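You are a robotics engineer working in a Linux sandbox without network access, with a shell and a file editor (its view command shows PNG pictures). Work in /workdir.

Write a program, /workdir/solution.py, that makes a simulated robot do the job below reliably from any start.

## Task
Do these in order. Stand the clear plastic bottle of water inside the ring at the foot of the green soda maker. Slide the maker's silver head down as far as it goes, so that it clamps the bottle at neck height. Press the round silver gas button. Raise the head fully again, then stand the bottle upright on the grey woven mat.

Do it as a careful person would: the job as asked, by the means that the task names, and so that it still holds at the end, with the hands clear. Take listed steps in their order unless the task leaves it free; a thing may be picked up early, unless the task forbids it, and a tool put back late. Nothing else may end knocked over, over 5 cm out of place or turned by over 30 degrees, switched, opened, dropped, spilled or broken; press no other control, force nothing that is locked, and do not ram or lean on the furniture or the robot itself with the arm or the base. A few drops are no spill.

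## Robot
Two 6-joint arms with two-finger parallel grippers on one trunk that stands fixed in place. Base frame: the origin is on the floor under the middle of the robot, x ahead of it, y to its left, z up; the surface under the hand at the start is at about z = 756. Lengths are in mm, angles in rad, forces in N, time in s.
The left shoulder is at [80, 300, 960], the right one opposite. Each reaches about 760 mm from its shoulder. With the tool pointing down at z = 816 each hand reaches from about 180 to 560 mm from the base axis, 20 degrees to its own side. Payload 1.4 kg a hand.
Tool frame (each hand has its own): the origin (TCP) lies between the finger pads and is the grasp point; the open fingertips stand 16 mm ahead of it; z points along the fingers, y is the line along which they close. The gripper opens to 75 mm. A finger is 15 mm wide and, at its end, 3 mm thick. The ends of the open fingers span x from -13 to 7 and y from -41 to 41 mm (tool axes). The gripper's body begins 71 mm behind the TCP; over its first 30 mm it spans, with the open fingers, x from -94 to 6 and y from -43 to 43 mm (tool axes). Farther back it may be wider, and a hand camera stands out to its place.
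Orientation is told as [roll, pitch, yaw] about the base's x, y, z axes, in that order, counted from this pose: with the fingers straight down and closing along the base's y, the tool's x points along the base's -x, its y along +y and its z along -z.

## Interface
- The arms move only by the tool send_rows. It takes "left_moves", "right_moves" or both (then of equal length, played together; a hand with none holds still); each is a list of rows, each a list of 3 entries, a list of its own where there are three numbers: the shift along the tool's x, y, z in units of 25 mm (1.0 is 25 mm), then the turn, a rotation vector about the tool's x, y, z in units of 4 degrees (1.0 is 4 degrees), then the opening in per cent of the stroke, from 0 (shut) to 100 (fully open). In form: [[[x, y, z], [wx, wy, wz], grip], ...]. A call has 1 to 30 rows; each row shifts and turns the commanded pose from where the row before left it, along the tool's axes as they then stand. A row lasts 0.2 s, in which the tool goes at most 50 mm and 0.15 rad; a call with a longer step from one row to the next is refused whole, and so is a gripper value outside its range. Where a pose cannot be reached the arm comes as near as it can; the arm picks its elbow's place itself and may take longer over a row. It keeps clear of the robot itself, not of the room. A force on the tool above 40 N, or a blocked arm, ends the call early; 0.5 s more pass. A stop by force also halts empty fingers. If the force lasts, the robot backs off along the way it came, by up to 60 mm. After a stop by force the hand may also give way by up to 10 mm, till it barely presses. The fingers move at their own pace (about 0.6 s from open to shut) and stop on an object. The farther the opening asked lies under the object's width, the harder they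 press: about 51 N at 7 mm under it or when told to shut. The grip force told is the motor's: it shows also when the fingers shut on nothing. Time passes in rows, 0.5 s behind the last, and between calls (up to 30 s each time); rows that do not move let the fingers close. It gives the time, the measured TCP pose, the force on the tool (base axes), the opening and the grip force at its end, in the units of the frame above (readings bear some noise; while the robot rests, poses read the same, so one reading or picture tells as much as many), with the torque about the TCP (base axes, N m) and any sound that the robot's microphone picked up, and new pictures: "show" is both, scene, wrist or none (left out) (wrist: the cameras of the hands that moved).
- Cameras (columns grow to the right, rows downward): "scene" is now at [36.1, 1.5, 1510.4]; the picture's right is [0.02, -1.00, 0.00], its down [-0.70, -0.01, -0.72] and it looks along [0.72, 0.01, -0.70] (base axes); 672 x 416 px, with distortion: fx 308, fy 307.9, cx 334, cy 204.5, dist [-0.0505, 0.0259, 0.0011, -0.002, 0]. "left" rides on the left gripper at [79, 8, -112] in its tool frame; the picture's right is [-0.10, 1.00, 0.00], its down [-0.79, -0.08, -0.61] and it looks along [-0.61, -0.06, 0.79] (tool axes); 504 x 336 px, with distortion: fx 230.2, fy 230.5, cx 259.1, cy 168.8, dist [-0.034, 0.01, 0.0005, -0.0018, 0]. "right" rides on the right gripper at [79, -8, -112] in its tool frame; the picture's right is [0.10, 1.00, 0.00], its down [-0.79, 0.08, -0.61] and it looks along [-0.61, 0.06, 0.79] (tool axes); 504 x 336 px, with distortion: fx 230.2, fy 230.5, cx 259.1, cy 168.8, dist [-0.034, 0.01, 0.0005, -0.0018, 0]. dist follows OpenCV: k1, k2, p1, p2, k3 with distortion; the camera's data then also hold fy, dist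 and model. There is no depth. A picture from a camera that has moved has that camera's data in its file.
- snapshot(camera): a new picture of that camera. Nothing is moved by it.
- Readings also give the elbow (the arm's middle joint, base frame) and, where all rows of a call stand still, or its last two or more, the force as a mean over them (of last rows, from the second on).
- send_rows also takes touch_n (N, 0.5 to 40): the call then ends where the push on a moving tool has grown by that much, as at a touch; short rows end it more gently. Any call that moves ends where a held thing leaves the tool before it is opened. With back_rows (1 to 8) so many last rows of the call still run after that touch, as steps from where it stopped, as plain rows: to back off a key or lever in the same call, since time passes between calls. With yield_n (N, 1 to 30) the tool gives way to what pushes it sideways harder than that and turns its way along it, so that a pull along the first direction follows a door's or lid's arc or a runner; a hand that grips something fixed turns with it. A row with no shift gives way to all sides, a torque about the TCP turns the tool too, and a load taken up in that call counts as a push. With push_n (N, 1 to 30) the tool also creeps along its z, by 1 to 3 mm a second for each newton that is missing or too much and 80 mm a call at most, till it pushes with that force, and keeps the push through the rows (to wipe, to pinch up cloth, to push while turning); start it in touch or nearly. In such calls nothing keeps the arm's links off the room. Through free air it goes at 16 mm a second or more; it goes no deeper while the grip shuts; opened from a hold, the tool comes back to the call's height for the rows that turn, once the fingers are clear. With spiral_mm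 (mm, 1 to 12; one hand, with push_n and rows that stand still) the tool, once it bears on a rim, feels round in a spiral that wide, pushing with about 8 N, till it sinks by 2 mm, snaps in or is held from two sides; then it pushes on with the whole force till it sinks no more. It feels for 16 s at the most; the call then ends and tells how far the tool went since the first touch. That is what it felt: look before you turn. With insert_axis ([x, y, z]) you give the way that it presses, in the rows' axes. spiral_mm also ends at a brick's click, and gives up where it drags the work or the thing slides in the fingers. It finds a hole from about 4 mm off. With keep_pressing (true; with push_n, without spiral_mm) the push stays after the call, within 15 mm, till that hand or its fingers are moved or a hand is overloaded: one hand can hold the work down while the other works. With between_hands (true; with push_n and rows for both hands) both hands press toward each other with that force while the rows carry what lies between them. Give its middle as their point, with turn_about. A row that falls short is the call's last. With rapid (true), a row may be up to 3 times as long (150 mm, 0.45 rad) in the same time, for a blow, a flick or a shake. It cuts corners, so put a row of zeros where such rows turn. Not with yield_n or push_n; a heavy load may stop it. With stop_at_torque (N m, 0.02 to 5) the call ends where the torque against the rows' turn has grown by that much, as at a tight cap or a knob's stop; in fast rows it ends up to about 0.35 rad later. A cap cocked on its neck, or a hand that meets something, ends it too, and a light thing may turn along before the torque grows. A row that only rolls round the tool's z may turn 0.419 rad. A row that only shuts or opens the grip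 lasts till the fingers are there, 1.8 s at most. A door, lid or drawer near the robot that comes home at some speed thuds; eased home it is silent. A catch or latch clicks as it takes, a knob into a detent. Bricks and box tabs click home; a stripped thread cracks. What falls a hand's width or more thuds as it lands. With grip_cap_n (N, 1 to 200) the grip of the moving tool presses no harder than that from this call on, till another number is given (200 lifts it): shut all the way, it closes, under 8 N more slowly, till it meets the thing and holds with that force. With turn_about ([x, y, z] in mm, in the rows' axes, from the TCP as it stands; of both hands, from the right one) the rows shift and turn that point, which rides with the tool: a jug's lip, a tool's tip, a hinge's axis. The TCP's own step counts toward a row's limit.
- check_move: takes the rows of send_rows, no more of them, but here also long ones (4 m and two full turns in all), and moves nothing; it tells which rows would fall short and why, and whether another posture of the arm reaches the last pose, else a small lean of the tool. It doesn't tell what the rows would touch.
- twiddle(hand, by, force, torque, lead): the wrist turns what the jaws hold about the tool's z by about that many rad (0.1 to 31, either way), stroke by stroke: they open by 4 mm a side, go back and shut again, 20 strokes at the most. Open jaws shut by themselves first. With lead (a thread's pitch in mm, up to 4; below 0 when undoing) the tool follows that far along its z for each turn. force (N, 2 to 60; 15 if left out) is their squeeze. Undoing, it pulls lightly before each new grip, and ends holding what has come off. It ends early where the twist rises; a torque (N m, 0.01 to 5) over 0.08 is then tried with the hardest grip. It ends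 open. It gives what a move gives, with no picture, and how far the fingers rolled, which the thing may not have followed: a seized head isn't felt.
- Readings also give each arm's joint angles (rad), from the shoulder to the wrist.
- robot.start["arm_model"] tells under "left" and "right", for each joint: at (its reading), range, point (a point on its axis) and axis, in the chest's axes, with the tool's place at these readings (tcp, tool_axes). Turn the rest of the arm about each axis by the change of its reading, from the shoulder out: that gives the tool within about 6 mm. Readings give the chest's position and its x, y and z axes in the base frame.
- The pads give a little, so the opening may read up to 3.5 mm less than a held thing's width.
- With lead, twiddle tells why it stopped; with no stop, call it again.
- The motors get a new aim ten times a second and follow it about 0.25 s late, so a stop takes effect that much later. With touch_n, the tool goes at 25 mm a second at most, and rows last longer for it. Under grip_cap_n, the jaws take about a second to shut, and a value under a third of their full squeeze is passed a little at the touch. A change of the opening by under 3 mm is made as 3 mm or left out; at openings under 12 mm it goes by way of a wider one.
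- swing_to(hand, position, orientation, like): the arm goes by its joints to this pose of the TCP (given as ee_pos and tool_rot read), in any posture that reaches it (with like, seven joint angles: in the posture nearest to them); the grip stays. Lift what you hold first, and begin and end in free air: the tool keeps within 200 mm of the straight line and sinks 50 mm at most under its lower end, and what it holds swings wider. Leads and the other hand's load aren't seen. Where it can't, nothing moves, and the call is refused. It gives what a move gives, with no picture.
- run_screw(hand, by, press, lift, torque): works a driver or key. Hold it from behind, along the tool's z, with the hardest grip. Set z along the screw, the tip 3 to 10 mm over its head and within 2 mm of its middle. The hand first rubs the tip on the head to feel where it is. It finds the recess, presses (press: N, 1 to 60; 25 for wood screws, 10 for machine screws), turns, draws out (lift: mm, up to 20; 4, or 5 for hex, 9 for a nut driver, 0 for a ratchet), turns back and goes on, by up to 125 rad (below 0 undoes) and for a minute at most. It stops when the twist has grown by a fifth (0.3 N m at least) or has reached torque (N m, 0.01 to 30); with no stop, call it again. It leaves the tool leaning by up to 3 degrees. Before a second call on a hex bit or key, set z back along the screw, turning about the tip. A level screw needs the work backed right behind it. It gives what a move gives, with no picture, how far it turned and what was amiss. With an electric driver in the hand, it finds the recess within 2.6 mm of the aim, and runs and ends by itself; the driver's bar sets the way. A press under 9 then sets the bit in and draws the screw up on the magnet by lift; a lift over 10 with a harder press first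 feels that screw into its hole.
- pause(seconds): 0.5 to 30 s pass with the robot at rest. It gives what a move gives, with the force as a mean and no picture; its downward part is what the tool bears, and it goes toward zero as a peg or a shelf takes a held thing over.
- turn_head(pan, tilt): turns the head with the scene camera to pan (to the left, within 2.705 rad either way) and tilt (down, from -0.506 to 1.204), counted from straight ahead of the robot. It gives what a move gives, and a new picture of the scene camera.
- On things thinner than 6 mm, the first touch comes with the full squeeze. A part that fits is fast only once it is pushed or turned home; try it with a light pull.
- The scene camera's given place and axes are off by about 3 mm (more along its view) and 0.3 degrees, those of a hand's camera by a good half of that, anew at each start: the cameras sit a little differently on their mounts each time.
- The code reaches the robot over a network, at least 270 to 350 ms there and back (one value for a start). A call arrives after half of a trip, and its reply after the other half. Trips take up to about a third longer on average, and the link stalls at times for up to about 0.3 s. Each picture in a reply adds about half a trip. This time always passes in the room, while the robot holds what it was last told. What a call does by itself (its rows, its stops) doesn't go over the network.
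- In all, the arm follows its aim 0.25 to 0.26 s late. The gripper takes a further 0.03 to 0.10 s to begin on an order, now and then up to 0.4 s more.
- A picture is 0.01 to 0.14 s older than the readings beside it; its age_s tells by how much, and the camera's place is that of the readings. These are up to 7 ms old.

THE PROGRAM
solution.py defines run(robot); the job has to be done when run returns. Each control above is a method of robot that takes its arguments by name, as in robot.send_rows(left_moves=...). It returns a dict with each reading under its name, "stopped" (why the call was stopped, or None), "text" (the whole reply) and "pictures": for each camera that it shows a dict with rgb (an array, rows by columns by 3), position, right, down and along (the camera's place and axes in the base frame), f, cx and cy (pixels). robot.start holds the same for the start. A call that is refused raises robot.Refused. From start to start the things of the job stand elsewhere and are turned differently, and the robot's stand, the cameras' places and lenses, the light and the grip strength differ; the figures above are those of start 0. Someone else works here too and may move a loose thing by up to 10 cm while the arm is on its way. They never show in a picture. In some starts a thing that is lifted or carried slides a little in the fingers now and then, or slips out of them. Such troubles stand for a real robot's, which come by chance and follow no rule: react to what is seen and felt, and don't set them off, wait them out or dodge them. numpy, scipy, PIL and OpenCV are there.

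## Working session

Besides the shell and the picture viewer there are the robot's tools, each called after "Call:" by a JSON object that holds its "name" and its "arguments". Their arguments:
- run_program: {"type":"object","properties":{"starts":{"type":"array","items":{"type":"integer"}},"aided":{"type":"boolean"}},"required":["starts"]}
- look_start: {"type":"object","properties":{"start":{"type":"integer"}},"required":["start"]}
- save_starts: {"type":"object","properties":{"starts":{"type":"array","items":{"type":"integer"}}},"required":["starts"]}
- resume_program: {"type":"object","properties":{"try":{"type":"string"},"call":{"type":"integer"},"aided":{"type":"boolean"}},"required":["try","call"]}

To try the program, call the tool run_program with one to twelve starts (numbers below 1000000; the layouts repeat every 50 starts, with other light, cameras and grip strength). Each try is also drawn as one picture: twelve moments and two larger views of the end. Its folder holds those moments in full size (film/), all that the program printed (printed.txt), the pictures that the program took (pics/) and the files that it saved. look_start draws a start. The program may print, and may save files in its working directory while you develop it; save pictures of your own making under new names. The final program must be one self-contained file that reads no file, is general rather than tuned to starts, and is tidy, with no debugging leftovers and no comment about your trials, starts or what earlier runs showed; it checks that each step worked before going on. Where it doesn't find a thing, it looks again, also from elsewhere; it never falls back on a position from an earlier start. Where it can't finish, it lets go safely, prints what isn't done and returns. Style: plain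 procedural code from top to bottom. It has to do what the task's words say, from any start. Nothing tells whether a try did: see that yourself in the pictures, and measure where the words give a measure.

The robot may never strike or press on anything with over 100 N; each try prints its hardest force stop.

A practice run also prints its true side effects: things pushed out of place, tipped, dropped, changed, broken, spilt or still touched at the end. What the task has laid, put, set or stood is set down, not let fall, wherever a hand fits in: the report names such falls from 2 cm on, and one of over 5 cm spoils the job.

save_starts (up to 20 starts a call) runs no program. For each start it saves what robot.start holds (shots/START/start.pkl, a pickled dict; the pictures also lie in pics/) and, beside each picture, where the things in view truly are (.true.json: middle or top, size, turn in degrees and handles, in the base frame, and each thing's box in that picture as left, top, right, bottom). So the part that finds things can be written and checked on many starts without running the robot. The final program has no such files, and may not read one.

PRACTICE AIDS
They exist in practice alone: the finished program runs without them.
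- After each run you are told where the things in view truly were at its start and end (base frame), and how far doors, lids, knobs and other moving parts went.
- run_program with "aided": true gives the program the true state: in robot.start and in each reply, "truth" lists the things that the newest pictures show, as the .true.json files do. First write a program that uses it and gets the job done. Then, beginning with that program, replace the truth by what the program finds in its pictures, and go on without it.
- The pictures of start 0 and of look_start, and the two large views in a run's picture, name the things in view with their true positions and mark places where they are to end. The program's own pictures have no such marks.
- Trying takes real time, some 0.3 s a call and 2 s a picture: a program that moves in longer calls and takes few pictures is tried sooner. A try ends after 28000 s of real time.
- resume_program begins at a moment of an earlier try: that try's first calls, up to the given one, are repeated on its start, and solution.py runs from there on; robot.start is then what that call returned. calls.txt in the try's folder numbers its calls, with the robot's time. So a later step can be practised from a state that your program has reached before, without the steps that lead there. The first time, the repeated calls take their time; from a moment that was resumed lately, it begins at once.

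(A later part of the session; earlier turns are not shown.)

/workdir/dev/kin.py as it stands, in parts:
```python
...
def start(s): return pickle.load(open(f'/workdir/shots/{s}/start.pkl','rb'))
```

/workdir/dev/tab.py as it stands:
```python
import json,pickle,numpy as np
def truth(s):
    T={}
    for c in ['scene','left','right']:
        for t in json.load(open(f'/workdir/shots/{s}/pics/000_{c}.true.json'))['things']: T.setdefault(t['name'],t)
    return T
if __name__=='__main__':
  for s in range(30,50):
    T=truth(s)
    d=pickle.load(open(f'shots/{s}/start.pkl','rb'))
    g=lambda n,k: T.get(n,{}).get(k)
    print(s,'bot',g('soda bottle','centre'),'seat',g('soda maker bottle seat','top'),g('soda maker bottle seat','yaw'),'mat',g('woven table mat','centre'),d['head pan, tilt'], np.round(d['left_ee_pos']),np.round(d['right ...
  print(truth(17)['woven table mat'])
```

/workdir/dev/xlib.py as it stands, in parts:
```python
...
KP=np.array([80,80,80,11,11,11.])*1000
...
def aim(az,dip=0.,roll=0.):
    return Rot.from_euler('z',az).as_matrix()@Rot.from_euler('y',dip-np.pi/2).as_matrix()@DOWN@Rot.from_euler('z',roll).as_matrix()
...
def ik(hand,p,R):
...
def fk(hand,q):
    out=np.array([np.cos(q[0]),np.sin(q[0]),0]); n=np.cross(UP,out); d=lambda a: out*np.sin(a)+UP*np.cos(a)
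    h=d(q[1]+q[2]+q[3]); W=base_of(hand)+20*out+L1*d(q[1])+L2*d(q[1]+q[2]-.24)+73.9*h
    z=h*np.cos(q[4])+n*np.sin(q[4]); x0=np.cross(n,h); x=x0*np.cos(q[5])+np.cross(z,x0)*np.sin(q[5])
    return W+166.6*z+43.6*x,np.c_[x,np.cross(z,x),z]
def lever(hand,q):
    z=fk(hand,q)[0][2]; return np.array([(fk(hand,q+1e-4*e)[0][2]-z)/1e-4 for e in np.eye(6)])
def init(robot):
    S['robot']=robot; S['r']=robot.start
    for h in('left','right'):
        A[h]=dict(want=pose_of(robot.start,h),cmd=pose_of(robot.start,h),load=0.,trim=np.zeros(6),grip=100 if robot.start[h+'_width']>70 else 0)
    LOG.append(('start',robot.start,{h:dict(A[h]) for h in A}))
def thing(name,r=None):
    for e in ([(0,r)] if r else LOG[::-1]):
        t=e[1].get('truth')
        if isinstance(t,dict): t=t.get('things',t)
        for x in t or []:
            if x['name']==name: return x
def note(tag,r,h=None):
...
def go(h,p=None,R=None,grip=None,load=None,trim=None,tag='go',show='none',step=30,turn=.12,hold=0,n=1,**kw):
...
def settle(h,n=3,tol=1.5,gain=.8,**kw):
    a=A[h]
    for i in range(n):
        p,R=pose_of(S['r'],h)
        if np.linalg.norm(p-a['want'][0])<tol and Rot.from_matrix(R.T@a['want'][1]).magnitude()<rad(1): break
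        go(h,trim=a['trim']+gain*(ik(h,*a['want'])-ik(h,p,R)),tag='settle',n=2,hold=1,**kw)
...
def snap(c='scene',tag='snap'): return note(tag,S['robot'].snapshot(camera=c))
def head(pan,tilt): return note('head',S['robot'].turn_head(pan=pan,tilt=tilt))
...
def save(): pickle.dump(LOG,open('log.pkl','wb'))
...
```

View /workdir/v/a.png

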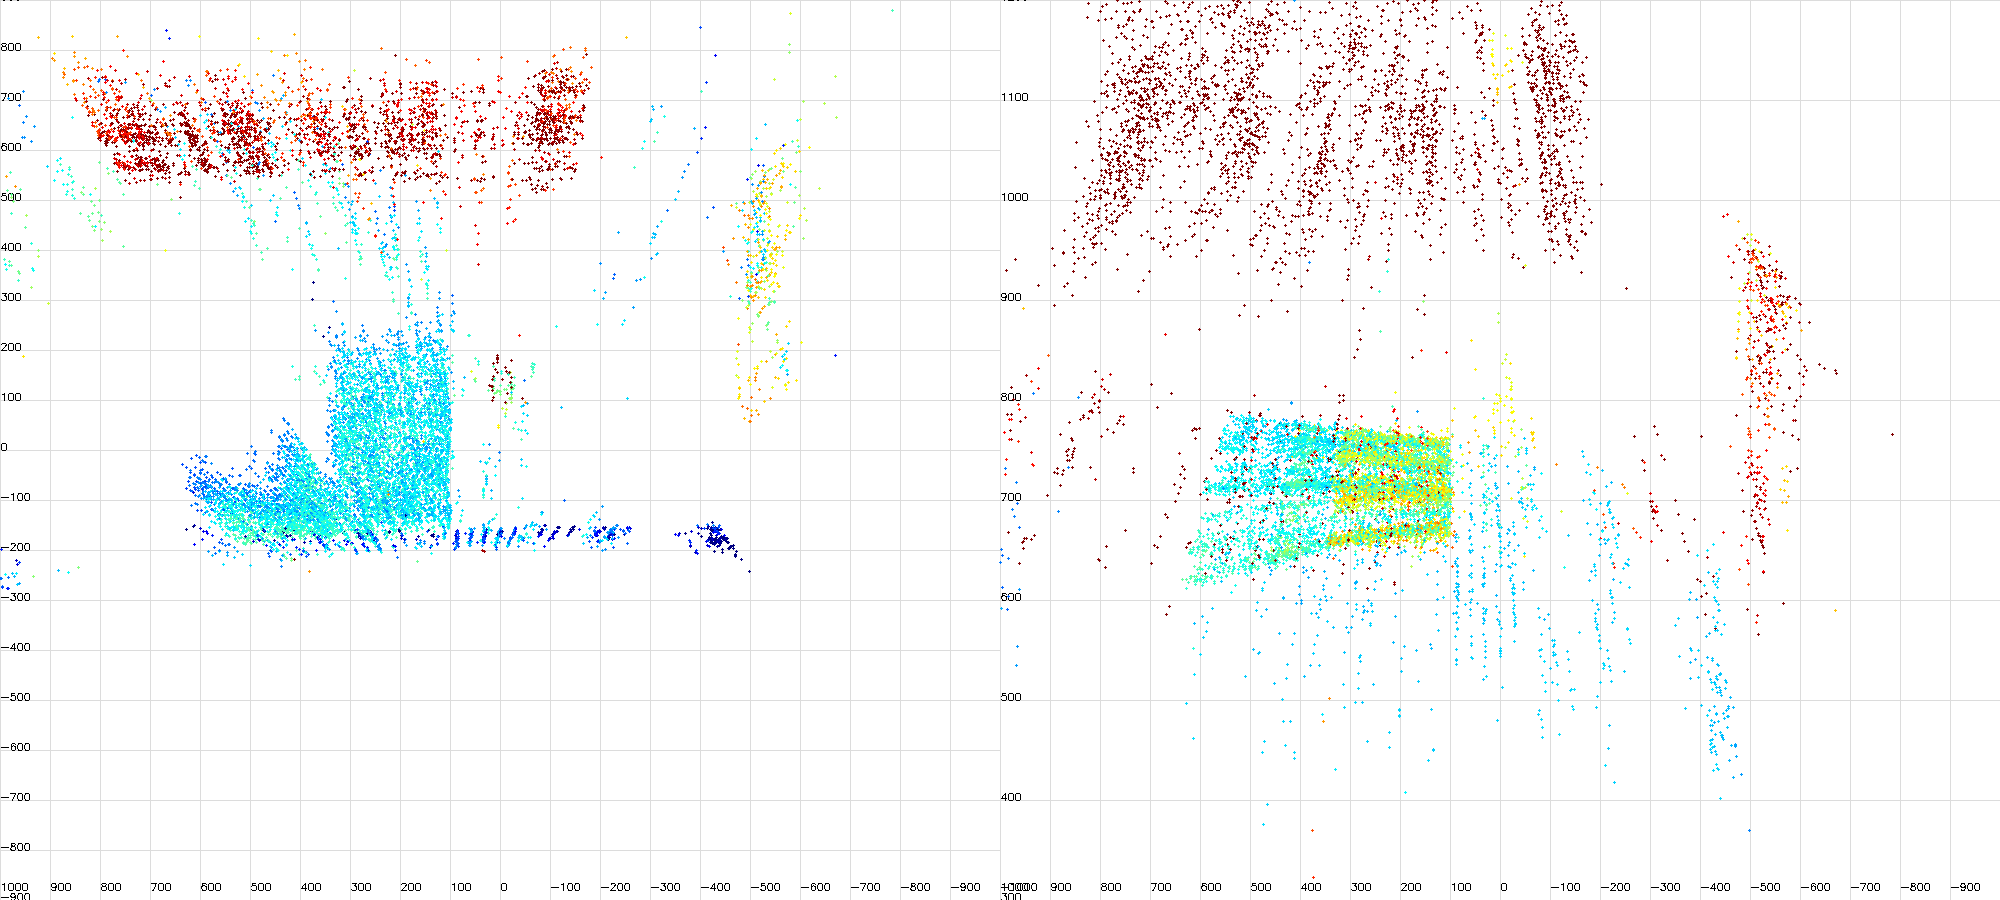

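```bash
cd /workdir/dev; cat > t8.py <<'E'
from xlib import *
from tab import truth
LO=np.array([-2.58,-1.536,0.5,-1.536,-1.536,-2.06]);HI=np.array([2.58,2.059,3.054,1.536,1.536,2.06])
def margin(h,p,R,load=0):
    q=ik(h,p,R); q2=q+lever(h,q)*load/KP
    if np.linalg.norm(fk(h,q)[0]-p)>1: return -1
    return min((q-LO).min(),(HI-q).min(),(q2-LO).min(),(HI-q2).min())
seen=set()
for s in range(50):
    T=truth(s); d=pickle.load(open(f'../shots/{s}/start.pkl','rb'))
    b=np.array(T['soda bottle']['centre']); seat=np.array(T['soda maker bottle seat']['top']); yaw=rad(T['soda maker bottle seat']['yaw']+90)
    out=[]
    for dip in (-4,0,4):
        best=max((min(margin('right',np.r_[b[:2],972]-k*aim(rad(az))[:,2],aim(rad(az),rad(dip)),ld) for k,ld in ((60,0),(6,7))),az) for az in range(-30,121,5))
        out.append(f'{best[0]:.2f}@{best[1]}')
    print(s,b[:2],seat[:2],np.round(b-seat)[:2],out,np.round(d['left_ee_pos']),np.round(d['right_ee_pos']))
print()
for x in (512,562):
  for y in (-120,-70,-20):
    seat=np.array([x,y,0.]); o=[]
    for az in (35,45,55):
        z=aim(rad(az))[:,2]
        o.append([round(margin('right',seat+[0,0,1000]-k*z,aim(rad(az),rad(-4)),7),2) for k in (6,60,130)])
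    print(x,y,o)
print('margin map, loaded, dip 0 and -4; rows distance, cols yaw from radial')
for dip in (0,-4):
  for r in (300,330,360,400,450,500,600,700,740): print(r,[round(margin('right',np.array([60+r,-300,985]),aim(rad(az),rad(dip)),7),2) for az in range(0,91,10)])
E
python t8.py
```

```text
0 [ 468. -289.] [512. -70.] [ -44. -219.] ['0.00@35', '0.26@40', '0.38@35'] [398. 298. 885.] [ 307. -302.  884.]
1 [ 464. -247.] [ 512. -120.] [ -48. -127.] ['-0.00@40', '0.25@45', '0.36@40'] [397. 301. 886.] [ 308. -298.  885.]
2 [ 386. -144.] [512. -70.] [-126.  -74.] ['-0.04@45', '0.21@-10', '0.28@-10'] [398. 302. 885.] [ 394. -299.  884.]
3 [ 501. -236.] [562. -20.] [ -61. -216.] ['0.07@-30', '0.31@50', '0.48@-25'] [396. 297. 885.] [ 308. -298.  884.]
4 [ 451. -257.] [ 512. -120.] [ -61. -137.] ['-0.02@-25', '0.25@45', '0.35@-30'] [398. 302. 885.] [ 303. -298.  884.]
5 [ 376. -157.] [512. -70.] [-136.  -87.] ['-0.05@0', '0.17@60', '0.24@60'] [398. 300. 885.] [ 394. -303.  884.]
6 [ 418. -278.] [512. -70.] [ -94. -208.] ['-0.04@-15', '0.22@40', '0.27@40'] [398. 302. 888.] [ 497. -301.  887.]
7 [ 475. -296.] [512. -70.] [ -37. -226.] ['0.01@35', '0.27@40', '0.41@35'] [397. 299. 886.] [ 307. -299.  884.]
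8 [ 384. -243.] [512. -20.] [-128. -223.] ['-0.06@35', '0.12@45', '0.20@45'] [399. 304. 884.] [ 497. -301.  877.]
9 [ 450. -309.] [562. -70.] [-112. -239.] ['-0.02@-30', '0.24@35', '0.35@35'] [394. 298. 888.] [ 305. -555.  888.]
10 [ 465. -213.] [512. -20.] [ -47. -193.] ['0.01@45', '0.26@50', '0.39@45'] [398. 303. 885.] [ 303. -302.  884.]
11 [ 528. -300.] [ 562. -120.] [ -34. -180.] ['0.11@40', '0.34@40', '0.51@35'] [399. 301. 886.] [ 291. -575.  887.]
12 [ 488. -217.] [562. -70.] [ -74. -147.] ['0.05@-25', '0.30@-30', '0.48@45'] [396. 298. 886.] [ 307. -298.  884.]
13 [ 402. -261.] [512. -70.] [-110. -191.] ['-0.05@30', '0.18@-30', '0.23@-30'] [398. 303. 884.] [ 497. -303.  875.]
14 [ 386. -156.] [512. -20.] [-126. -136.] ['-0.04@45', '0.21@60', '0.27@60'] [396. 303. 886.] [ 398. -301.  885.]
15 [ 429. -175.] [562. -70.] [-133. -105.] ['-0.02@-10', '0.24@-20', '0.35@55'] [393. 302. 888.] [ 395. -300.  884.]
16 [ 422. -209.] [562. -70.] [-140. -139.] ['-0.03@0', '0.23@50', '0.31@50'] [397. 300. 884.] [ 306. -299.  884.]
17 [448.  69.] [412. 313.] [  36. -244.] ['0.26@0', '0.44@5', '0.59@10'] [485. 196. 886.] [ 399. -298.  884.]
18 [ 491. -302.] [562. -70.] [ -71. -232.] ['0.04@35', '0.29@40', '0.45@35'] [395. 302. 886.] [ 305. -299.  884.]
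19 [ 446. -343.] [ 512. -120.] [ -66. -223.] ['-0.03@20', '0.23@30', '0.34@30'] [397. 303. 885.] [ 279. -578.  886.]
20 [ 461. -269.] [512. -70.] [ -51. -199.] ['-0.01@-30', '0.26@45', '0.39@40'] [396. 300. 885.] [ 307. -299.  885.]
21 [ 386. -286.] [512. -70.] [-126. -216.] ['-0.06@-25', '0.13@40', '0.16@35'] [398. 304. 885.] [ 499. -304.  878.]
22 [ 436. -323.] [512. -70.] [ -76. -253.] ['-0.03@10', '0.24@35', '0.29@30'] [396. 300. 887.] [ 303. -558.  886.]
23 [ 490. -291.] [562. -70.] [ -72. -221.] ['0.04@35', '0.28@40', '0.45@35'] [399. 298. 885.] [ 307. -298.  884.]
24 [ 403. -242.] [512. -70.] [-109. -172.] ['-0.05@-15', '0.17@45', '0.24@45'] [398. 298. 885.] [ 496. -303.  874.]
25 [ 439. -270.] [512. -70.] [ -73. -200.] ['-0.03@15', '0.23@40', '0.32@40'] [398. 302. 885.] [ 306. -300.  884.]
26 [ 387. -162.] [512. -70.] [-125.  -92.] ['-0.04@45', '0.22@60', '0.25@60'] [398. 301. 885.] [ 396. -303.  884.]
27 [ 513. -226.] [562. -70.] [ -49. -156.] ['0.09@-30', '0.33@50', '0.49@-25'] [399. 297. 885.] [ 306. -301.  884.]
28 [ 456. -270.] [512. -20.] [ -56. -250.] ['-0.01@35', '0.25@45', '0.38@40'] [397. 303. 885.] [ 307. -300.  884.]
29 [ 431. -144.] [ 562. -120.] [-131.  -24.] ['-0.01@-10', '0.25@-15', '0.35@60'] [398. 300. 884.] [ 398. -300.  887.]
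30 [ 511. -218.] [562. -70.] [ -51. -148.] ['0.09@50', '0.32@-30', '0.50@45'] [398. 304. 886.] [ 306. -302.  884.]
31 [ 425. -247.] [ 512. -120.] [ -87. -127.] ['-0.04@25', '0.23@-30', '0.29@45'] [397. 299. 885.] [ 498. -300.  877.]
32 [ 357. -177.] [512. -70.] [-155. -107.] ['-0.07@-5', '0.11@-15', '0.15@55'] [399. 303. 885.] [ 396. -299.  884.]
33 [ 398. -193.] [512. -20.] [-114. -173.] ['-0.04@40', '0.21@55', '0.24@55'] [398. 303. 885.] [ 397. -303.  884.]
34 [ 466. -304.] [562. -70.] [ -96. -234.] ['-0.00@35', '0.27@40', '0.40@35'] [393. 298. 890.] [ 305. -298.  884.]
35 [ 407. -280.] [512. -70.] [-105. -210.] ['-0.04@25', '0.19@40', '0.24@40'] [400. 300. 888.] [ 496. -301.  887.]
36 [ 425. -369.] [ 512. -120.] [ -87. -249.] ['-0.03@5', '0.23@25', '0.30@25'] [398. 300. 885.] [ 499. -298.  881.]
37 [ 498. -225.] [512. -20.] [ -14. -205.] ['0.06@45', '0.31@50', '0.48@-25'] [397. 297. 886.] [ 303. -298.  884.]
38 [ 442. -316.] [562. -70.] [-120. -246.] ['-0.03@-25', '0.24@35', '0.31@35'] [399. 300. 885.] [ 306. -556.  886.]
39 [ 430. -170.] [ 562. -120.] [-132.  -50.] ['-0.02@50', '0.25@-20', '0.36@55'] [398. 298. 886.] [ 397. -302.  884.]
40 [ 438. -168.] [562. -20.] [-124. -148.] ['-0.01@-15', '0.25@-20', '0.38@55'] [398. 302. 885.] [ 396. -302.  884.]
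41 [ 455. -296.] [ 512. -120.] [ -57. -176.] ['-0.02@-30', '0.25@40', '0.35@35'] [397. 302. 885.] [ 306. -300.  884.]
42 [ 369. -261.] [512. -20.] [-143. -241.] ['-0.10@-20', '0.08@-30', '0.15@40'] [396. 298. 884.] [ 498. -300.  875.]
43 [ 409. -324.] [512. -70.] [-103. -254.] ['-0.04@-25', '0.17@35', '0.22@30'] [397. 301. 889.] [ 498. -303.  888.]
44 [ 435. -272.] [512. -70.] [ -77. -202.] ['-0.03@-10', '0.23@40', '0.32@40'] [396. 303. 885.] [ 306. -300.  884.]
45 [ 382. -351.] [ 512. -120.] [-130. -231.] ['-0.08@15', '0.09@30', '0.18@25'] [397. 298. 885.] [ 498. -304.  874.]
46 [ 423. -247.] [512. -70.] [ -89. -177.] ['-0.04@25', '0.23@-30', '0.29@45'] [398. 304. 885.] [ 496. -303.  873.]
47 [ 434. -193.] [562. -70.] [-128. -123.] ['-0.02@45', '0.25@55', '0.35@-20'] [394. 302. 891.] [ 398. -302.  885.]
48 [ 412. -343.] [512. -70.] [-100. -273.] ['-0.04@15', '0.21@30', '0.25@30'] [397. 299. 895.] [ 499. -299.  890.]
49 [ 482. -274.] [ 512. -120.] [ -30. -154.] ['0.03@40', '0.28@45', '0.43@-30'] [394. 300. 892.] [ 307. -302.  884.]

512 -120 [[np.float64(0.22), np.float64(0.18), np.float64(0.18)], [np.float64(0.23), np.float64(0.18), np.float64(0.15)], [np.float64(0.25), np.float64(0.19), np.float64(0.1)]]
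512 -70 [[np.float64(0.24), np.float64(0.18), np.float64(0.19)], [np.float64(0.25), np.float64(0.19), np.float64(0.17)], [np.float64(0.27), np.float64(0.21), np.float64(0.15)]]
512 -20 [[np.float64(0.27), np.float64(0.2), np.float64(0.18)], [np.float64(0.28), np.float64(0.21), np.float64(0.17)], [np.float64(0.3), np.float64(0.23), np.float64(0.17)]]
562 -120 [[np.float64(0.28), np.float64(0.22), np.float64(0.17)], [np.float64(0.31), np.float64(0.24), np.float64(0.17)], [np.float64(0.33), np.float64(0.26), np.float64(0.17)]]
562 -70 [[np.float64(0.3), np.float64(0.23), np.float64(0.18)], [np.float64(0.33), np.float64(0.25), np.float64(0.18)], [np.float64(0.36), np.float64(0.28), np.float64(0.2)]]
562 -20 [[np.float64(0.34), np.float64(0.25), np.float64(0.18)], [np.float64(0.36), np.float64(0.27), np.float64(0.2)], [np.float64(0.38), np.float64(0.3), np.float64(0.22)]]
margin map, loaded, dip 0 and -4; rows distance, cols yaw from radial
300 [np.float64(-0.02), np.float64(-0.01), np.float64(0.03), np.float64(0.09), np.float64(0.17), np.float64(0.08), np.float64(-1.08), np.float64(-1.08), np.float64(-1.08), np.float64(-1.08)]
330 [np.float64(0.05), np.float64(0.06), np.float64(0.11), np.float64(0.18), np.float64(0.27), np.float64(0.14), np.float64(-1.08), np.float64(-1.08), np.float64(-1.08), np.float64(-1.08)]
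360 [np.float64(0.14), np.float64(0.16), np.float64(0.2), np.float64(0.27), np.float64(0.32), np.float64(0.2), np.float64(0.01), np.float64(-1.08), np.float64(-1.08), np.float64(-1.11)]
400 [np.float64(0.26), np.float64(0.26), np.float64(0.27), np.float64(0.29), np.float64(0.33), np.float64(0.25), np.float64(0.06), np.float64(-1.08), np.float64(-1.12), np.float64(-1.28)]
450 [np.float64(0.27), np.float64(0.27), np.float64(0.29), np.float64(0.33), np.float64(0.37), np.float64(0.31), np.float64(0.11), np.float64(-1.18), np.float64(-1.41), -1]
500 [np.float64(0.31), np.float64(0.32), np.float64(0.35), np.float64(0.39), np.float64(0.44), np.float64(0.35), np.float64(0.16), np.float64(-0.03), -1, -1]
600 [np.float64(0.48), np.float64(0.49), np.float64(0.52), np.float64(0.57), np.float64(0.61), np.float64(0.41), np.float64(0.22), np.float64(0.03), -1, -1]
700 [np.float64(0.75), np.float64(0.74), np.float64(0.66), np.float64(0.53), np.float64(0.3), np.float64(-0.3), -1, -1, -1, -1]
740 [np.float64(0.4), np.float64(0.37), np.float64(0.25), np.float64(-0.05), -1, -1, -1, -1, -1, -1]
300 [np.float64(-0.08), np.float64(-0.07), np.float64(-0.03), np.float64(0.04), np.float64(-0.1), np.float64(-0.6), np.float64(-1.19), np.float64(-0.96), np.float64(-0.97), np.float64(-1.02)]
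330 [np.float64(-0.0), np.float64(0.01), np.float64(0.06), np.float64(0.05), np.float64(-0.04), np.float64(-0.29), np.float64(-1.57), np.float64(-1.08), np.float64(-1.05), np.float64(-1.11)]
360 [np.float64(0.1), np.float64(0.09), np.float64(0.07), np.float64(0.05), np.float64(0.0), np.float64(-0.14), np.float64(-0.96), np.float64(-1.22), np.float64(-1.15), np.float64(-1.21)]
400 [np.float64(0.07), np.float64(0.07), np.float64(0.07), np.float64(0.07), np.float64(0.06), np.float64(-0.01), np.float64(-0.44), np.float64(-1.46), np.float64(-1.31), np.float64(-1.39)]
450 [np.float64(0.1), np.float64(0.1), np.float64(0.12), np.float64(0.13), np.float64(0.14), np.float64(0.11), np.float64(-0.1), np.float64(-1.35), np.float64(-1.6), -1]
500 [np.float64(0.16), np.float64(0.17), np.float64(0.19), np.float64(0.21), np.float64(0.23), np.float64(0.23), np.float64(0.11), np.float64(-0.8), -1, -1]
600 [np.float64(0.35), np.float64(0.36), np.float64(0.38), np.float64(0.42), np.float64(0.47), np.float64(0.41), np.float64(0.22), np.float64(0.06), -1, -1]
700 [np.float64(0.63), np.float64(0.64), np.float64(0.68), np.float64(0.56), np.float64(0.35), np.float64(-0.12), -1, -1, -1, -1]
740 [np.float64(0.45), np.float64(0.42), np.float64(0.3), np.float64(0.05), -1, -1, -1, -1, -1, -1]
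```

```bash
cd /workdir/dev; cat > p1.py <<'E'
LO=np.array([-2.58,-1.536,0.5,-1.536,-1.536,-2.06]);HI=np.array([2.58,2.059,3.054,1.536,1.536,2.06])
def margin(h,p,R,load=0):
    q=ik(h,p,R); q2=q+lever(h,q)*load/KP
    if np.linalg.norm(fk(h,q)[0]-p)>1: return -1
    return min((q-LO).min(),(HI-q).min(),(q2-LO).min(),(HI-q2).min())
def jgo(h,q,tag='jgo',show='none'):
    a=A[h]; cp,cR=a['cmd']; q0=ik(h,cp,cR); n=2
    while True:
        P=[fk(h,q0+(q-q0)*t) for t in np.linspace(0,1,n+1)]
        if all(np.linalg.norm(u[0]-v[0])<45 and Rot.from_matrix(u[1].T@v[1]).magnitude()<.14 for u,v in zip(P,P[1:])): break
        n+=1
    rows=[]
    for np_,nR in P[1:]:
        rows.append([(cR.T@(np_-cp)/25).tolist(),(Rot.from_matrix(cR.T@nR).as_rotvec()/rad(4)).tolist(),a['grip']]); cp,cR=np_,nR
    for k in range(0,n,30): r=S['robot'].send_rows(**{h+'_moves':rows[k:k+30]})
    a.update(want=P[-1],cmd=P[-1],load=0.,trim=np.zeros(6)); return note(tag,r,h)
def run(robot):
    init(robot)
    try:
        for h,s in (('left',1),('right',-1)):
            q=ik(h,*A[h]['cmd']); jgo(h,q-[0,.7,0,0,0,0]); jgo(h,np.array([q[0],-.35,1.6,.3,0,0])); jgo(h,np.array([s*.5,-.35,1.6,.3,0,0]))
        head(0,0.9)
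        if not thing('soda maker bottle seat'): head(.7,.9)
        s=thing('soda maker bottle seat'); seat=np.array(s['top']); yaw=rad(s['yaw']+90)
        head(float(np.arctan2(seat[1]-100,seat[0])),0.95)
        b=np.array(thing('soda bottle')['centre']); h='right'
        m,az=max((min(margin(h,np.r_[b[:2],972]-k*aim(rad(az))[:,2],aim(rad(az)),ld) for k,ld in ((60,0),(6,7)))-abs(rad(az-45)-yaw)*.2,az) for az in range(0,121,5))
        R=aim(rad(az)); z=R[:,2]; P=np.r_[b[:2],972]
        jgo(h,ik(h,P-60*z+[0,0,130],R)); snap()
        b=np.array(thing('soda bottle')['centre']); 
        if np.linalg.norm(b[:2]-P[:2])>5: print('MOVED at hover',b[:2]-P[:2])
        P=np.r_[b[:2],972]
        go(h,P-60*z+[0,0,130]); go(h,P-60*z); settle(h); go(h,show='both',tag='stand')
        b=np.array(thing('soda bottle')['centre']); 
        if np.linalg.norm(b[:2]-P[:2])>5: print('MOVED at standoff',b[:2]-P[:2])
        else:
            go(h,P-10*z,step=12); settle(h); go(h,show='both',tag='near')
            go(h,P-60*z)
        go(h,A[h]['want'][0]+[0,0,130])
        R=aim(yaw+rad(45),0); z=R[:,2]
        go(h,np.r_[seat[:2],1110]-130*z,R); settle(h); go(h,show='both',tag='maker')
    finally: save()
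E
cd ..; cat dev/xlib.py dev/p1.py > solution.py
```

```text
(no output)
```

Call:
{"name": "run_program", "arguments": {"starts": [1,2,3,8,9,11,17,29,32,36,42,45], "aided": true}}

```text
start 1: the program ran to its end; ended at 43 s after 25 calls; force stops 0; side effects: none; picture: runs/012_start1/film.png
truly, at the start (base frame, mm): soda bottle middle [464.0, -247.0, 869.0], turned -9.0 degrees; soda maker bottle seat top [512.0, -120.0, 777.0], turned -90.0 degrees; soda maker head middle [525.0, -120.0, 1084.0], slid to 0.8 (shut 0.0, open 58.0); soda maker gas button middle [630.0, -120.0, 1151.0], slid to -0.0 (shut 0.0, open 3.0); woven table mat middle [505.0, 210.0, 758.0], its own corners [[665.0, 452.0, 758.0], [334.0, 438.0, 760.0], [351.0, -23.0, 758.0], [682.0, -9.0, 759.0]], 100% lying open; soda maker middle [565.0, -120.0, 952.0], turned -90.0 degrees
truly, at the end (base frame, mm): soda bottle middle [464.0, -247.0, 869.0], turned -9.0 degrees; soda maker bottle seat top [512.0, -120.0, 777.0], turned -90.0 degrees; soda maker head middle [525.0, -120.0, 1084.0], slid to 0.8 (shut 0.0, open 58.0); soda maker gas button middle [630.0, -120.0, 1151.0], slid to -0.0 (shut 0.0, open 3.0); woven table mat middle [505.0, 210.0, 758.0], its own corners [[665.0, 452.0, 758.0], [334.0, 438.0, 760.0], [351.0, -23.0, 758.0], [682.0, -9.0, 759.0]], 100% lying open; soda maker middle [565.0, -120.0, 952.0], turned -90.0 degrees
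truly, parts that move: soda maker head slides from 0 (shut) to 58 (open) mm: 0.8 at the start, 0.8 to 0.8 on the way, 0.8 at the end; soda maker gas button slides from 0 (shut) to 3 (open) mm: -0 at the start, -0 to -0 on the way, -0 at the end
0.8 seat ([512.0, -120.0, 777.0], -90.0) btn -0.0
       bottle ([464.0, -247.0, 869.0], 0, [757.0, 982.0]) head 0.8 seat ([512.0, -120.0, 777.0], -90.0) btn -0.0
9 jgo    t=19 p=[ 422.8 -288.6 1105.3] dp=[1.2 0.8 3.3] dR=[ 0.4 -0.3 -0.4] ld=0.0 F=[0.7, -0.3, 2.2] w=74.9   
       bottle ([464.0, -247.0, 869.0], 0, [757.0, 982.0]) head 0.8 seat ([512.0, -120.0, 777.0], -90.0) btn -0.0
11 go     t=21 p=[ 423.3 -288.9 1104.5] dp=[1.7 0.5 2.5] dR=[ 0.3 -0.3 -0.4] ld=0.0 F=[-0.6, -1.0, 1.9] w=74.9   [0.04, -0.26, 1.77]
12 go     t=23 p=[ 423.1 -290.2  975. ] dp=[ 1.5 -0.8  3. ] dR=[-0.  -0.3 -0.6] ld=0.0 F=[-0.7, 0.8, 3.1] w=74.9   
13 settle t=24 p=[ 420.7 -289.1  971.4] dp=[-0.9  0.3 -0.6] dR=[0. 0. 0.] ld=0.0 F=[0.9, 0.8, 1.2] w=74.9   
14 stand  t=25 p=[ 420.6 -289.1  971.4] dp=[-1.   0.3 -0.6] dR=[0. 0. 0.] ld=0.0 F=[0.4, 0.3, 2.5] w=74.9   [-0.1, -0.28, 1.78]
       bottle ([464.0, -247.0, 869.0], 0, [757.0, 982.0]) head 0.8 seat ([512.0, -120.0, 777.0], -90.0) btn -0.0
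15 go     t=28 p=[ 452.  -253.6  970.9] dp=[-4.9  0.5 -1.1] dR=[0.1 0.2 0.3] ld=0.0 F=[-4.1, -0.7, 2.0] w=74.9   
16 settle t=29 p=[ 456.3 -254.2  970.6] dp=[-0.6 -0.1 -1.4] dR=[0.  0.1 0.2] ld=0.0 F=[-3.9, 1.0, 1.6] w=74.9   
17 settle t=31 p=[ 457.7 -254.   971.6] dp=[ 0.8  0.1 -0.4] dR=[ 0. -0. -0.] ld=0.0 F=[-1.7, 0.8, 0.7] w=74.9   
18 near   t=32 p=[ 457.8 -254.   971.7] dp=[ 0.9  0.1 -0.3] dR=[ 0. -0. -0.] ld=0.0 F=[-1.6, -0.4, 0.2] w=74.9   [-1.64, -0.3, 0.11]
       bottle ([464.0, -247.0, 869.0], 0, [757.0, 982.0]) head 0.8 seat ([512.0, -120.0, 777.0], -90.0) btn -0.0
19 go     t=33 p=[ 425.5 -288.1  968.9] dp=[ 3.9  1.3 -3.1] dR=[-0.1  0.5  0.7] ld=0.0 F=[5.8, -0.7, -3.4] w=74.9   
20 go     t=35 p=[ 423.4 -288.3 1096.8] dp=[ 1.8  1.1 -5.2] dR=[0.1 0.4 0.5] ld=0.0 F=[-1.2, 1.2, -3.1] w=74.9   
21 go     t=37 p=[ 423.  -209.8 1114.5] dp=[2.9 2.1 4.5] dR=[-0.  -0.1  0. ] ld=0.0 F=[3.9, -1.3, 0.3] w=74.9   
22 settle t=38 p=[ 421.2 -211.1 1107.9] dp=[ 1.1  0.8 -2.1] dR=[0.1 0.4 0.7] ld=0.0 F=[2.6, -0.1, 1.2] w=74.9   
23 settle t=40 p=[ 420.2 -211.4 1107.4] dp=[ 0.1  0.5 -2.6] dR=[0.1 0.2 0.1] ld=0.0 F=[2.0, 1.3, 0.0] w=74.9   
24 settle t=41 p=[ 420.  -212.7 1107.7] dp=[-0.1 -0.8 -2.3] dR=[0.2 0.2 0. ] ld=0.0 F=[1.0, 0.2, -0.3] w=74.9   
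25 maker  t=42 p=[ 420.  -212.8 1107.7] dp=[-0.1 -0.9 -2.3] dR=[0.2 0.2 0. ] ld=0.0 F=[1.6, 0.7, -1.7] w=74.9   [1.32, 1.12, -0.35]
       bottle ([464.0, -247.0, 869.0], 0, [757.0, 982.0]) head 0.8 seat ([512.0, -120.0, 777.0], -90.0) btn -0.0

start 2: the program ran to its end; ended at 41 s after 24 calls; force stops 0; side effects: none; picture: runs/012_start2/film.png
truly, at the start (base frame, mm): soda bottle middle [386.0, -144.0, 869.0], turned 102.0 degrees; soda maker bottle seat top [512.0, -70.0, 777.0], turned -90.0 degrees; soda maker head middle [525.0, -70.0, 1084.0], slid to 0.8 (shut 0.0, open 58.0); soda maker gas button middle [630.0, -70.0, 1151.0], slid to -0.0 (shut 0.0, open 3.0); woven table mat middle [505.0, 260.0, 758.0], its own corners [[665.0, 502.0, 758.0], [334.0, 488.0, 760.0], [351.0, 27.0, 758.0], [682.0, 41.0, 759.0]], 100% lying open; soda maker middle [565.0, -70.0, 952.0], turned -90.0 degrees
truly, at the end (base frame, mm): soda bottle middle [386.0, -144.0, 869.0], turned 102.0 degrees; soda maker bottle seat top [512.0, -70.0, 777.0], turned -90.0 degrees; soda maker head middle [525.0, -70.0, 1084.0], slid to 0.8 (shut 0.0, open 58.0); soda maker gas button middle [630.0, -70.0, 1151.0], slid to -0.0 (shut 0.0, open 3.0); woven table mat middle [505.0, 260.0, 758.0], its own corners [[665.0, 502.0, 758.0], [334.0, 488.0, 760.0], [351.0, 27.0, 758.0], [682.0, 41.0, 759.0]], 100% lying open; soda maker middle [565.0, -70.0, 952.0], turned -90.0 degrees
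truly, parts that move: soda maker head slides from 0 (shut) to 58 (open) mm: 0.8 at the start, 0.8 to 0.8 on the way, 0.8 at the end; soda maker gas button slides from 0 (shut) to 3 (open) mm: -0 at the start, -0 to -0 on the way, -0 at the end
w=75.0   
       bottle ([386.0, -144.0, 869.0], 0, [757.0, 982.0]) head 0.8 seat ([512.0, -70.0, 777.0], -90.0) btn -0.0
       bottle ([386.0, -144.0, 869.0], 0, [757.0, 982.0]) head 0.8 seat ([512.0, -70.0, 777.0], -90.0) btn -0.0
9 jgo    t=19 p=[ 357.9 -197.5 1101.7] dp=[ 1.9 -1.5 -0.3] dR=[ 0.4 -0.   0.2] ld=0.0 F=[2.8, -1.6, 1.9] w=75.0   
       bottle ([386.0, -144.0, 869.0], 0, [757.0, 982.0]) head 0.8 seat ([512.0, -70.0, 777.0], -90.0) btn -0.0
11 go     t=21 p=[ 357.7 -197.4 1101.9] dp=[ 1.7 -1.4 -0.1] dR=[ 0.5 -0.   0.1] ld=0.0 F=[2.3, -0.7, 1.7] w=75.0   [2.14, -1.43, 1.57]
12 go     t=23 p=[ 355.4 -196.5  973.3] dp=[-0.6 -0.5  1.3] dR=[ 0.2 -0.1 -0.1] ld=0.0 F=[-1.1, -1.3, 4.4] w=75.0   
13 settle t=24 p=[ 356.  -196.6  970.1] dp=[ 0.  -0.6 -1.9] dR=[ 0.1 -0.   0.2] ld=0.0 F=[-0.2, -0.4, 0.1] w=75.0   
14 settle t=25 p=[ 356.1 -196.6  970.1] dp=[ 0.1 -0.6 -1.9] dR=[ 0.1 -0.   0.2] ld=0.0 F=[-1.3, -1.6, -0.5] w=75.0   
15 settle t=27 p=[ 355.2 -195.2  971.4] dp=[-0.8  0.8 -0.6] dR=[-0.2 -0.   0.2] ld=0.0 F=[0.4, -1.4, -2.9] w=75.0   
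16 stand  t=28 p=[ 355.3 -195.2  971.4] dp=[-0.7  0.8 -0.6] dR=[-0.2 -0.   0.2] ld=0.0 F=[-0.8, -1.5, -2.0] w=75.0   [0.34, -1.24, -1.97]
       bottle ([386.0, -144.0, 869.0], 0, [757.0, 982.0]) head 0.8 seat ([512.0, -70.0, 777.0], -90.0) btn -0.0
17 go     t=30 p=[ 377.5 -152.3  971.4] dp=[-3.5  0.4 -0.6] dR=[-0.5  0.5  0.3] ld=0.0 F=[-1.6, -1.9, 0.1] w=75.0   
18 settle t=32 p=[ 381.1 -152.3  973. ] dp=[0.1 0.4 1. ] dR=[-0.2 -0.  -0.4] ld=0.0 F=[-2.1, -1.6, 0.0] w=75.0   
19 near   t=33 p=[ 381.2 -152.3  973. ] dp=[0.2 0.4 1. ] dR=[-0.1 -0.  -0.4] ld=0.0 F=[-1.9, -0.7, 1.2] w=75.0   [-2.53, -1.21, 0.55]
       bottle ([386.0, -144.0, 869.0], 0, [757.0, 982.0]) head 0.8 seat ([512.0, -70.0, 777.0], -90.0) btn -0.0
20 go     t=34 p=[ 360.4 -194.5  973.8] dp=[4.4 1.5 1.8] dR=[ 0.  -0.2 -0.9] ld=0.0 F=[2.3, 0.9, 0.0] w=75.0   
21 go     t=36 p=[ 357.5 -194.  1099.5] dp=[ 1.5  2.  -2.5] dR=[ 0.  -0.  -0.4] ld=0.0 F=[-1.9, 0.5, -4.5] w=75.0   
22 go     t=38 p=[ 418.8 -160.8 1108.8] dp=[-1.3  1.1 -1.2] dR=[-0.2  0.2  0.1] ld=0.0 F=[-4.4, -1.9, -3.4] w=75.0   
23 settle t=39 p=[ 420.3 -161.2 1110.3] dp=[0.2 0.7 0.3] dR=[-0.1 -0.  -0. ] ld=0.0 F=[-2.3, 0.0, -1.4] w=75.0   
24 maker  t=40 p=[ 420.3 -161.2 1110.3] dp=[0.2 0.7 0.3] dR=[-0.1 -0.  -0. ] ld=0.0 F=[-2.4, -0.3, -0.9] w=75.0   [-2.63, -0.4, -1.02]
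       bottle ([386.0, -144.0, 869.0], 0, [757.0, 982.0]) head 0.8 seat ([512.0, -70.0, 777.0], -90.0) btn -0.0

start 3: the program ran to its end; ended at 41 s after 24 calls; force stops 0; side effects: none; picture: runs/012_start3/film.png
truly, at the start (base frame, mm): soda bottle middle [501.0, -236.0, 869.0], turned -40.0 degrees; soda maker bottle seat top [562.0, -20.0, 777.0], turned -90.0 degrees; soda maker head middle [575.0, -20.0, 1084.0], slid to 0.8 (shut 0.0, open 58.0); soda maker gas button middle [680.0, -20.0, 1151.0], slid to -0.0 (shut 0.0, open 3.0); woven table mat middle [555.0, 310.0, 758.0], its own corners [[715.0, 552.0, 758.0], [384.0, 538.0, 760.0], [401.0, 77.0, 758.0], [732.0, 91.0, 759.0]], 100% lying open; soda maker middle [615.0, -20.0, 952.0], turned -90.0 degrees
truly, at the end (base frame, mm): soda bottle middle [501.0, -236.0, 869.0], turned -40.0 degrees; soda maker bottle seat top [562.0, -20.0, 777.0], turned -90.0 degrees; soda maker head middle [575.0, -20.0, 1084.0], slid to 0.8 (shut 0.0, open 58.0); soda maker gas button middle [680.0, -20.0, 1151.0], slid to -0.0 (shut 0.0, open 3.0); woven table mat middle [555.0, 310.0, 758.0], its own corners [[715.0, 552.0, 758.0], [384.0, 538.0, 760.0], [401.0, 77.0, 758.0], [732.0, 91.0, 759.0]], 100% lying open; soda maker middle [615.0, -20.0, 952.0], turned -90.0 degrees
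truly, parts that move: soda maker head slides from 0 (shut) to 58 (open) mm: 0.8 at the start, 0.8 to 0.8 on the way, 0.8 at the end; soda maker gas button slides from 0 (shut) to 3 (open) mm: -0 at the start, -0 to -0 on the way, -0 at the end
] w=74.9   
       bottle ([501.0, -236.0, 869.0], 0, [757.0, 982.0]) head 0.8 seat ([562.0, -20.0, 777.0], -90.0) btn -0.0
       bottle ([501.0, -236.0, 869.0], 0, [757.0, 982.0]) head 0.8 seat ([562.0, -20.0, 777.0], -90.0) btn -0.0
9 jgo    t=18 p=[ 464.  -284.9 1107.9] dp=[ 1.6 -2.9  5.9] dR=[ 0.6  0.3 -0.2] ld=0.0 F=[-0.5, -1.1, 3.3] w=74.9   
       bottle ([501.0, -236.0, 869.0], 0, [757.0, 982.0]) head 0.8 seat ([562.0, -20.0, 777.0], -90.0) btn -0.0
11 go     t=20 p=[ 464.2 -285.  1107.5] dp=[ 1.8 -3.   5.5] dR=[ 0.6  0.1 -0.2] ld=0.0 F=[-0.2, -0.1, 2.0] w=74.9   [0.26, -0.75, 1.94]
12 go     t=22 p=[ 464.2 -283.2  975.3] dp=[ 1.8 -1.2  3.3] dR=[ 0.4  0.1 -0.4] ld=0.0 F=[0.0, -0.9, 2.2] w=74.9   
13 settle t=23 p=[ 463.1 -282.7  972.1] dp=[ 0.7 -0.7  0.1] dR=[ 0.3 -0.1 -0.1] ld=0.0 F=[0.9, -0.8, 2.2] w=74.9   
14 stand  t=24 p=[ 463.1 -282.6  972.1] dp=[ 0.7 -0.6  0.1] dR=[ 0.3 -0.1 -0.1] ld=0.0 F=[0.4, -0.7, 3.6] w=74.9   [0.18, -0.83, 1.88]
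       bottle ([501.0, -236.0, 869.0], 0, [757.0, 982.0]) head 0.8 seat ([562.0, -20.0, 777.0], -90.0) btn -0.0
15 go     t=27 p=[ 491.8 -243.4  970.9] dp=[-2.8  0.3 -1.1] dR=[-0.1 -0.3  0. ] ld=0.0 F=[-4.4, 0.1, 2.3] w=74.9   
16 settle t=28 p=[ 493.1 -243.9  971.6] dp=[-1.5 -0.2 -0.4] dR=[-0.2 -0.2  0.1] ld=0.0 F=[-3.4, 0.3, 0.9] w=74.9   
17 settle t=30 p=[ 494.6 -244.1  969.5] dp=[ 0.  -0.4 -2.5] dR=[-0.1  0.3  0.5] ld=0.0 F=[-2.1, 0.3, 0.6] w=74.9   
18 settle t=31 p=[ 495.  -243.2  970.3] dp=[ 0.4  0.5 -1.7] dR=[-0.2  0.3  0.4] ld=0.0 F=[-2.0, -0.6, -0.4] w=74.9   
19 near   t=32 p=[ 495.1 -243.2  970.3] dp=[ 0.5  0.5 -1.7] dR=[-0.2  0.2  0.3] ld=0.0 F=[-2.3, -0.4, -0.8] w=74.9   [-2.02, 0.0, 0.49]
       bottle ([501.0, -236.0, 869.0], 0, [757.0, 982.0]) head 0.8 seat ([562.0, -20.0, 777.0], -90.0) btn -0.0
20 go     t=34 p=[ 467.2 -280.6  968.5] dp=[ 4.8  1.4 -3.5] dR=[0.1 0.3 0.3] ld=0.0 F=[3.0, -0.6, -3.7] w=74.9   
21 go     t=36 p=[ 462.8 -280.4 1095.7] dp=[ 0.4  1.6 -6.3] dR=[0.1 0.2 0.1] ld=0.0 F=[0.8, 1.3, -4.4] w=74.9   
22 go     t=38 p=[ 467.7 -110.9 1112. ] dp=[-2.4  1.   2. ] dR=[ 0.  -0.3 -0.2] ld=0.0 F=[-4.3, -1.1, -0.1] w=74.9   
23 settle t=39 p=[ 470.7 -111.3 1108.8] dp=[ 0.6  0.6 -1.2] dR=[0.1 0.2 0.1] ld=0.0 F=[-3.8, -0.5, -1.1] w=74.9   
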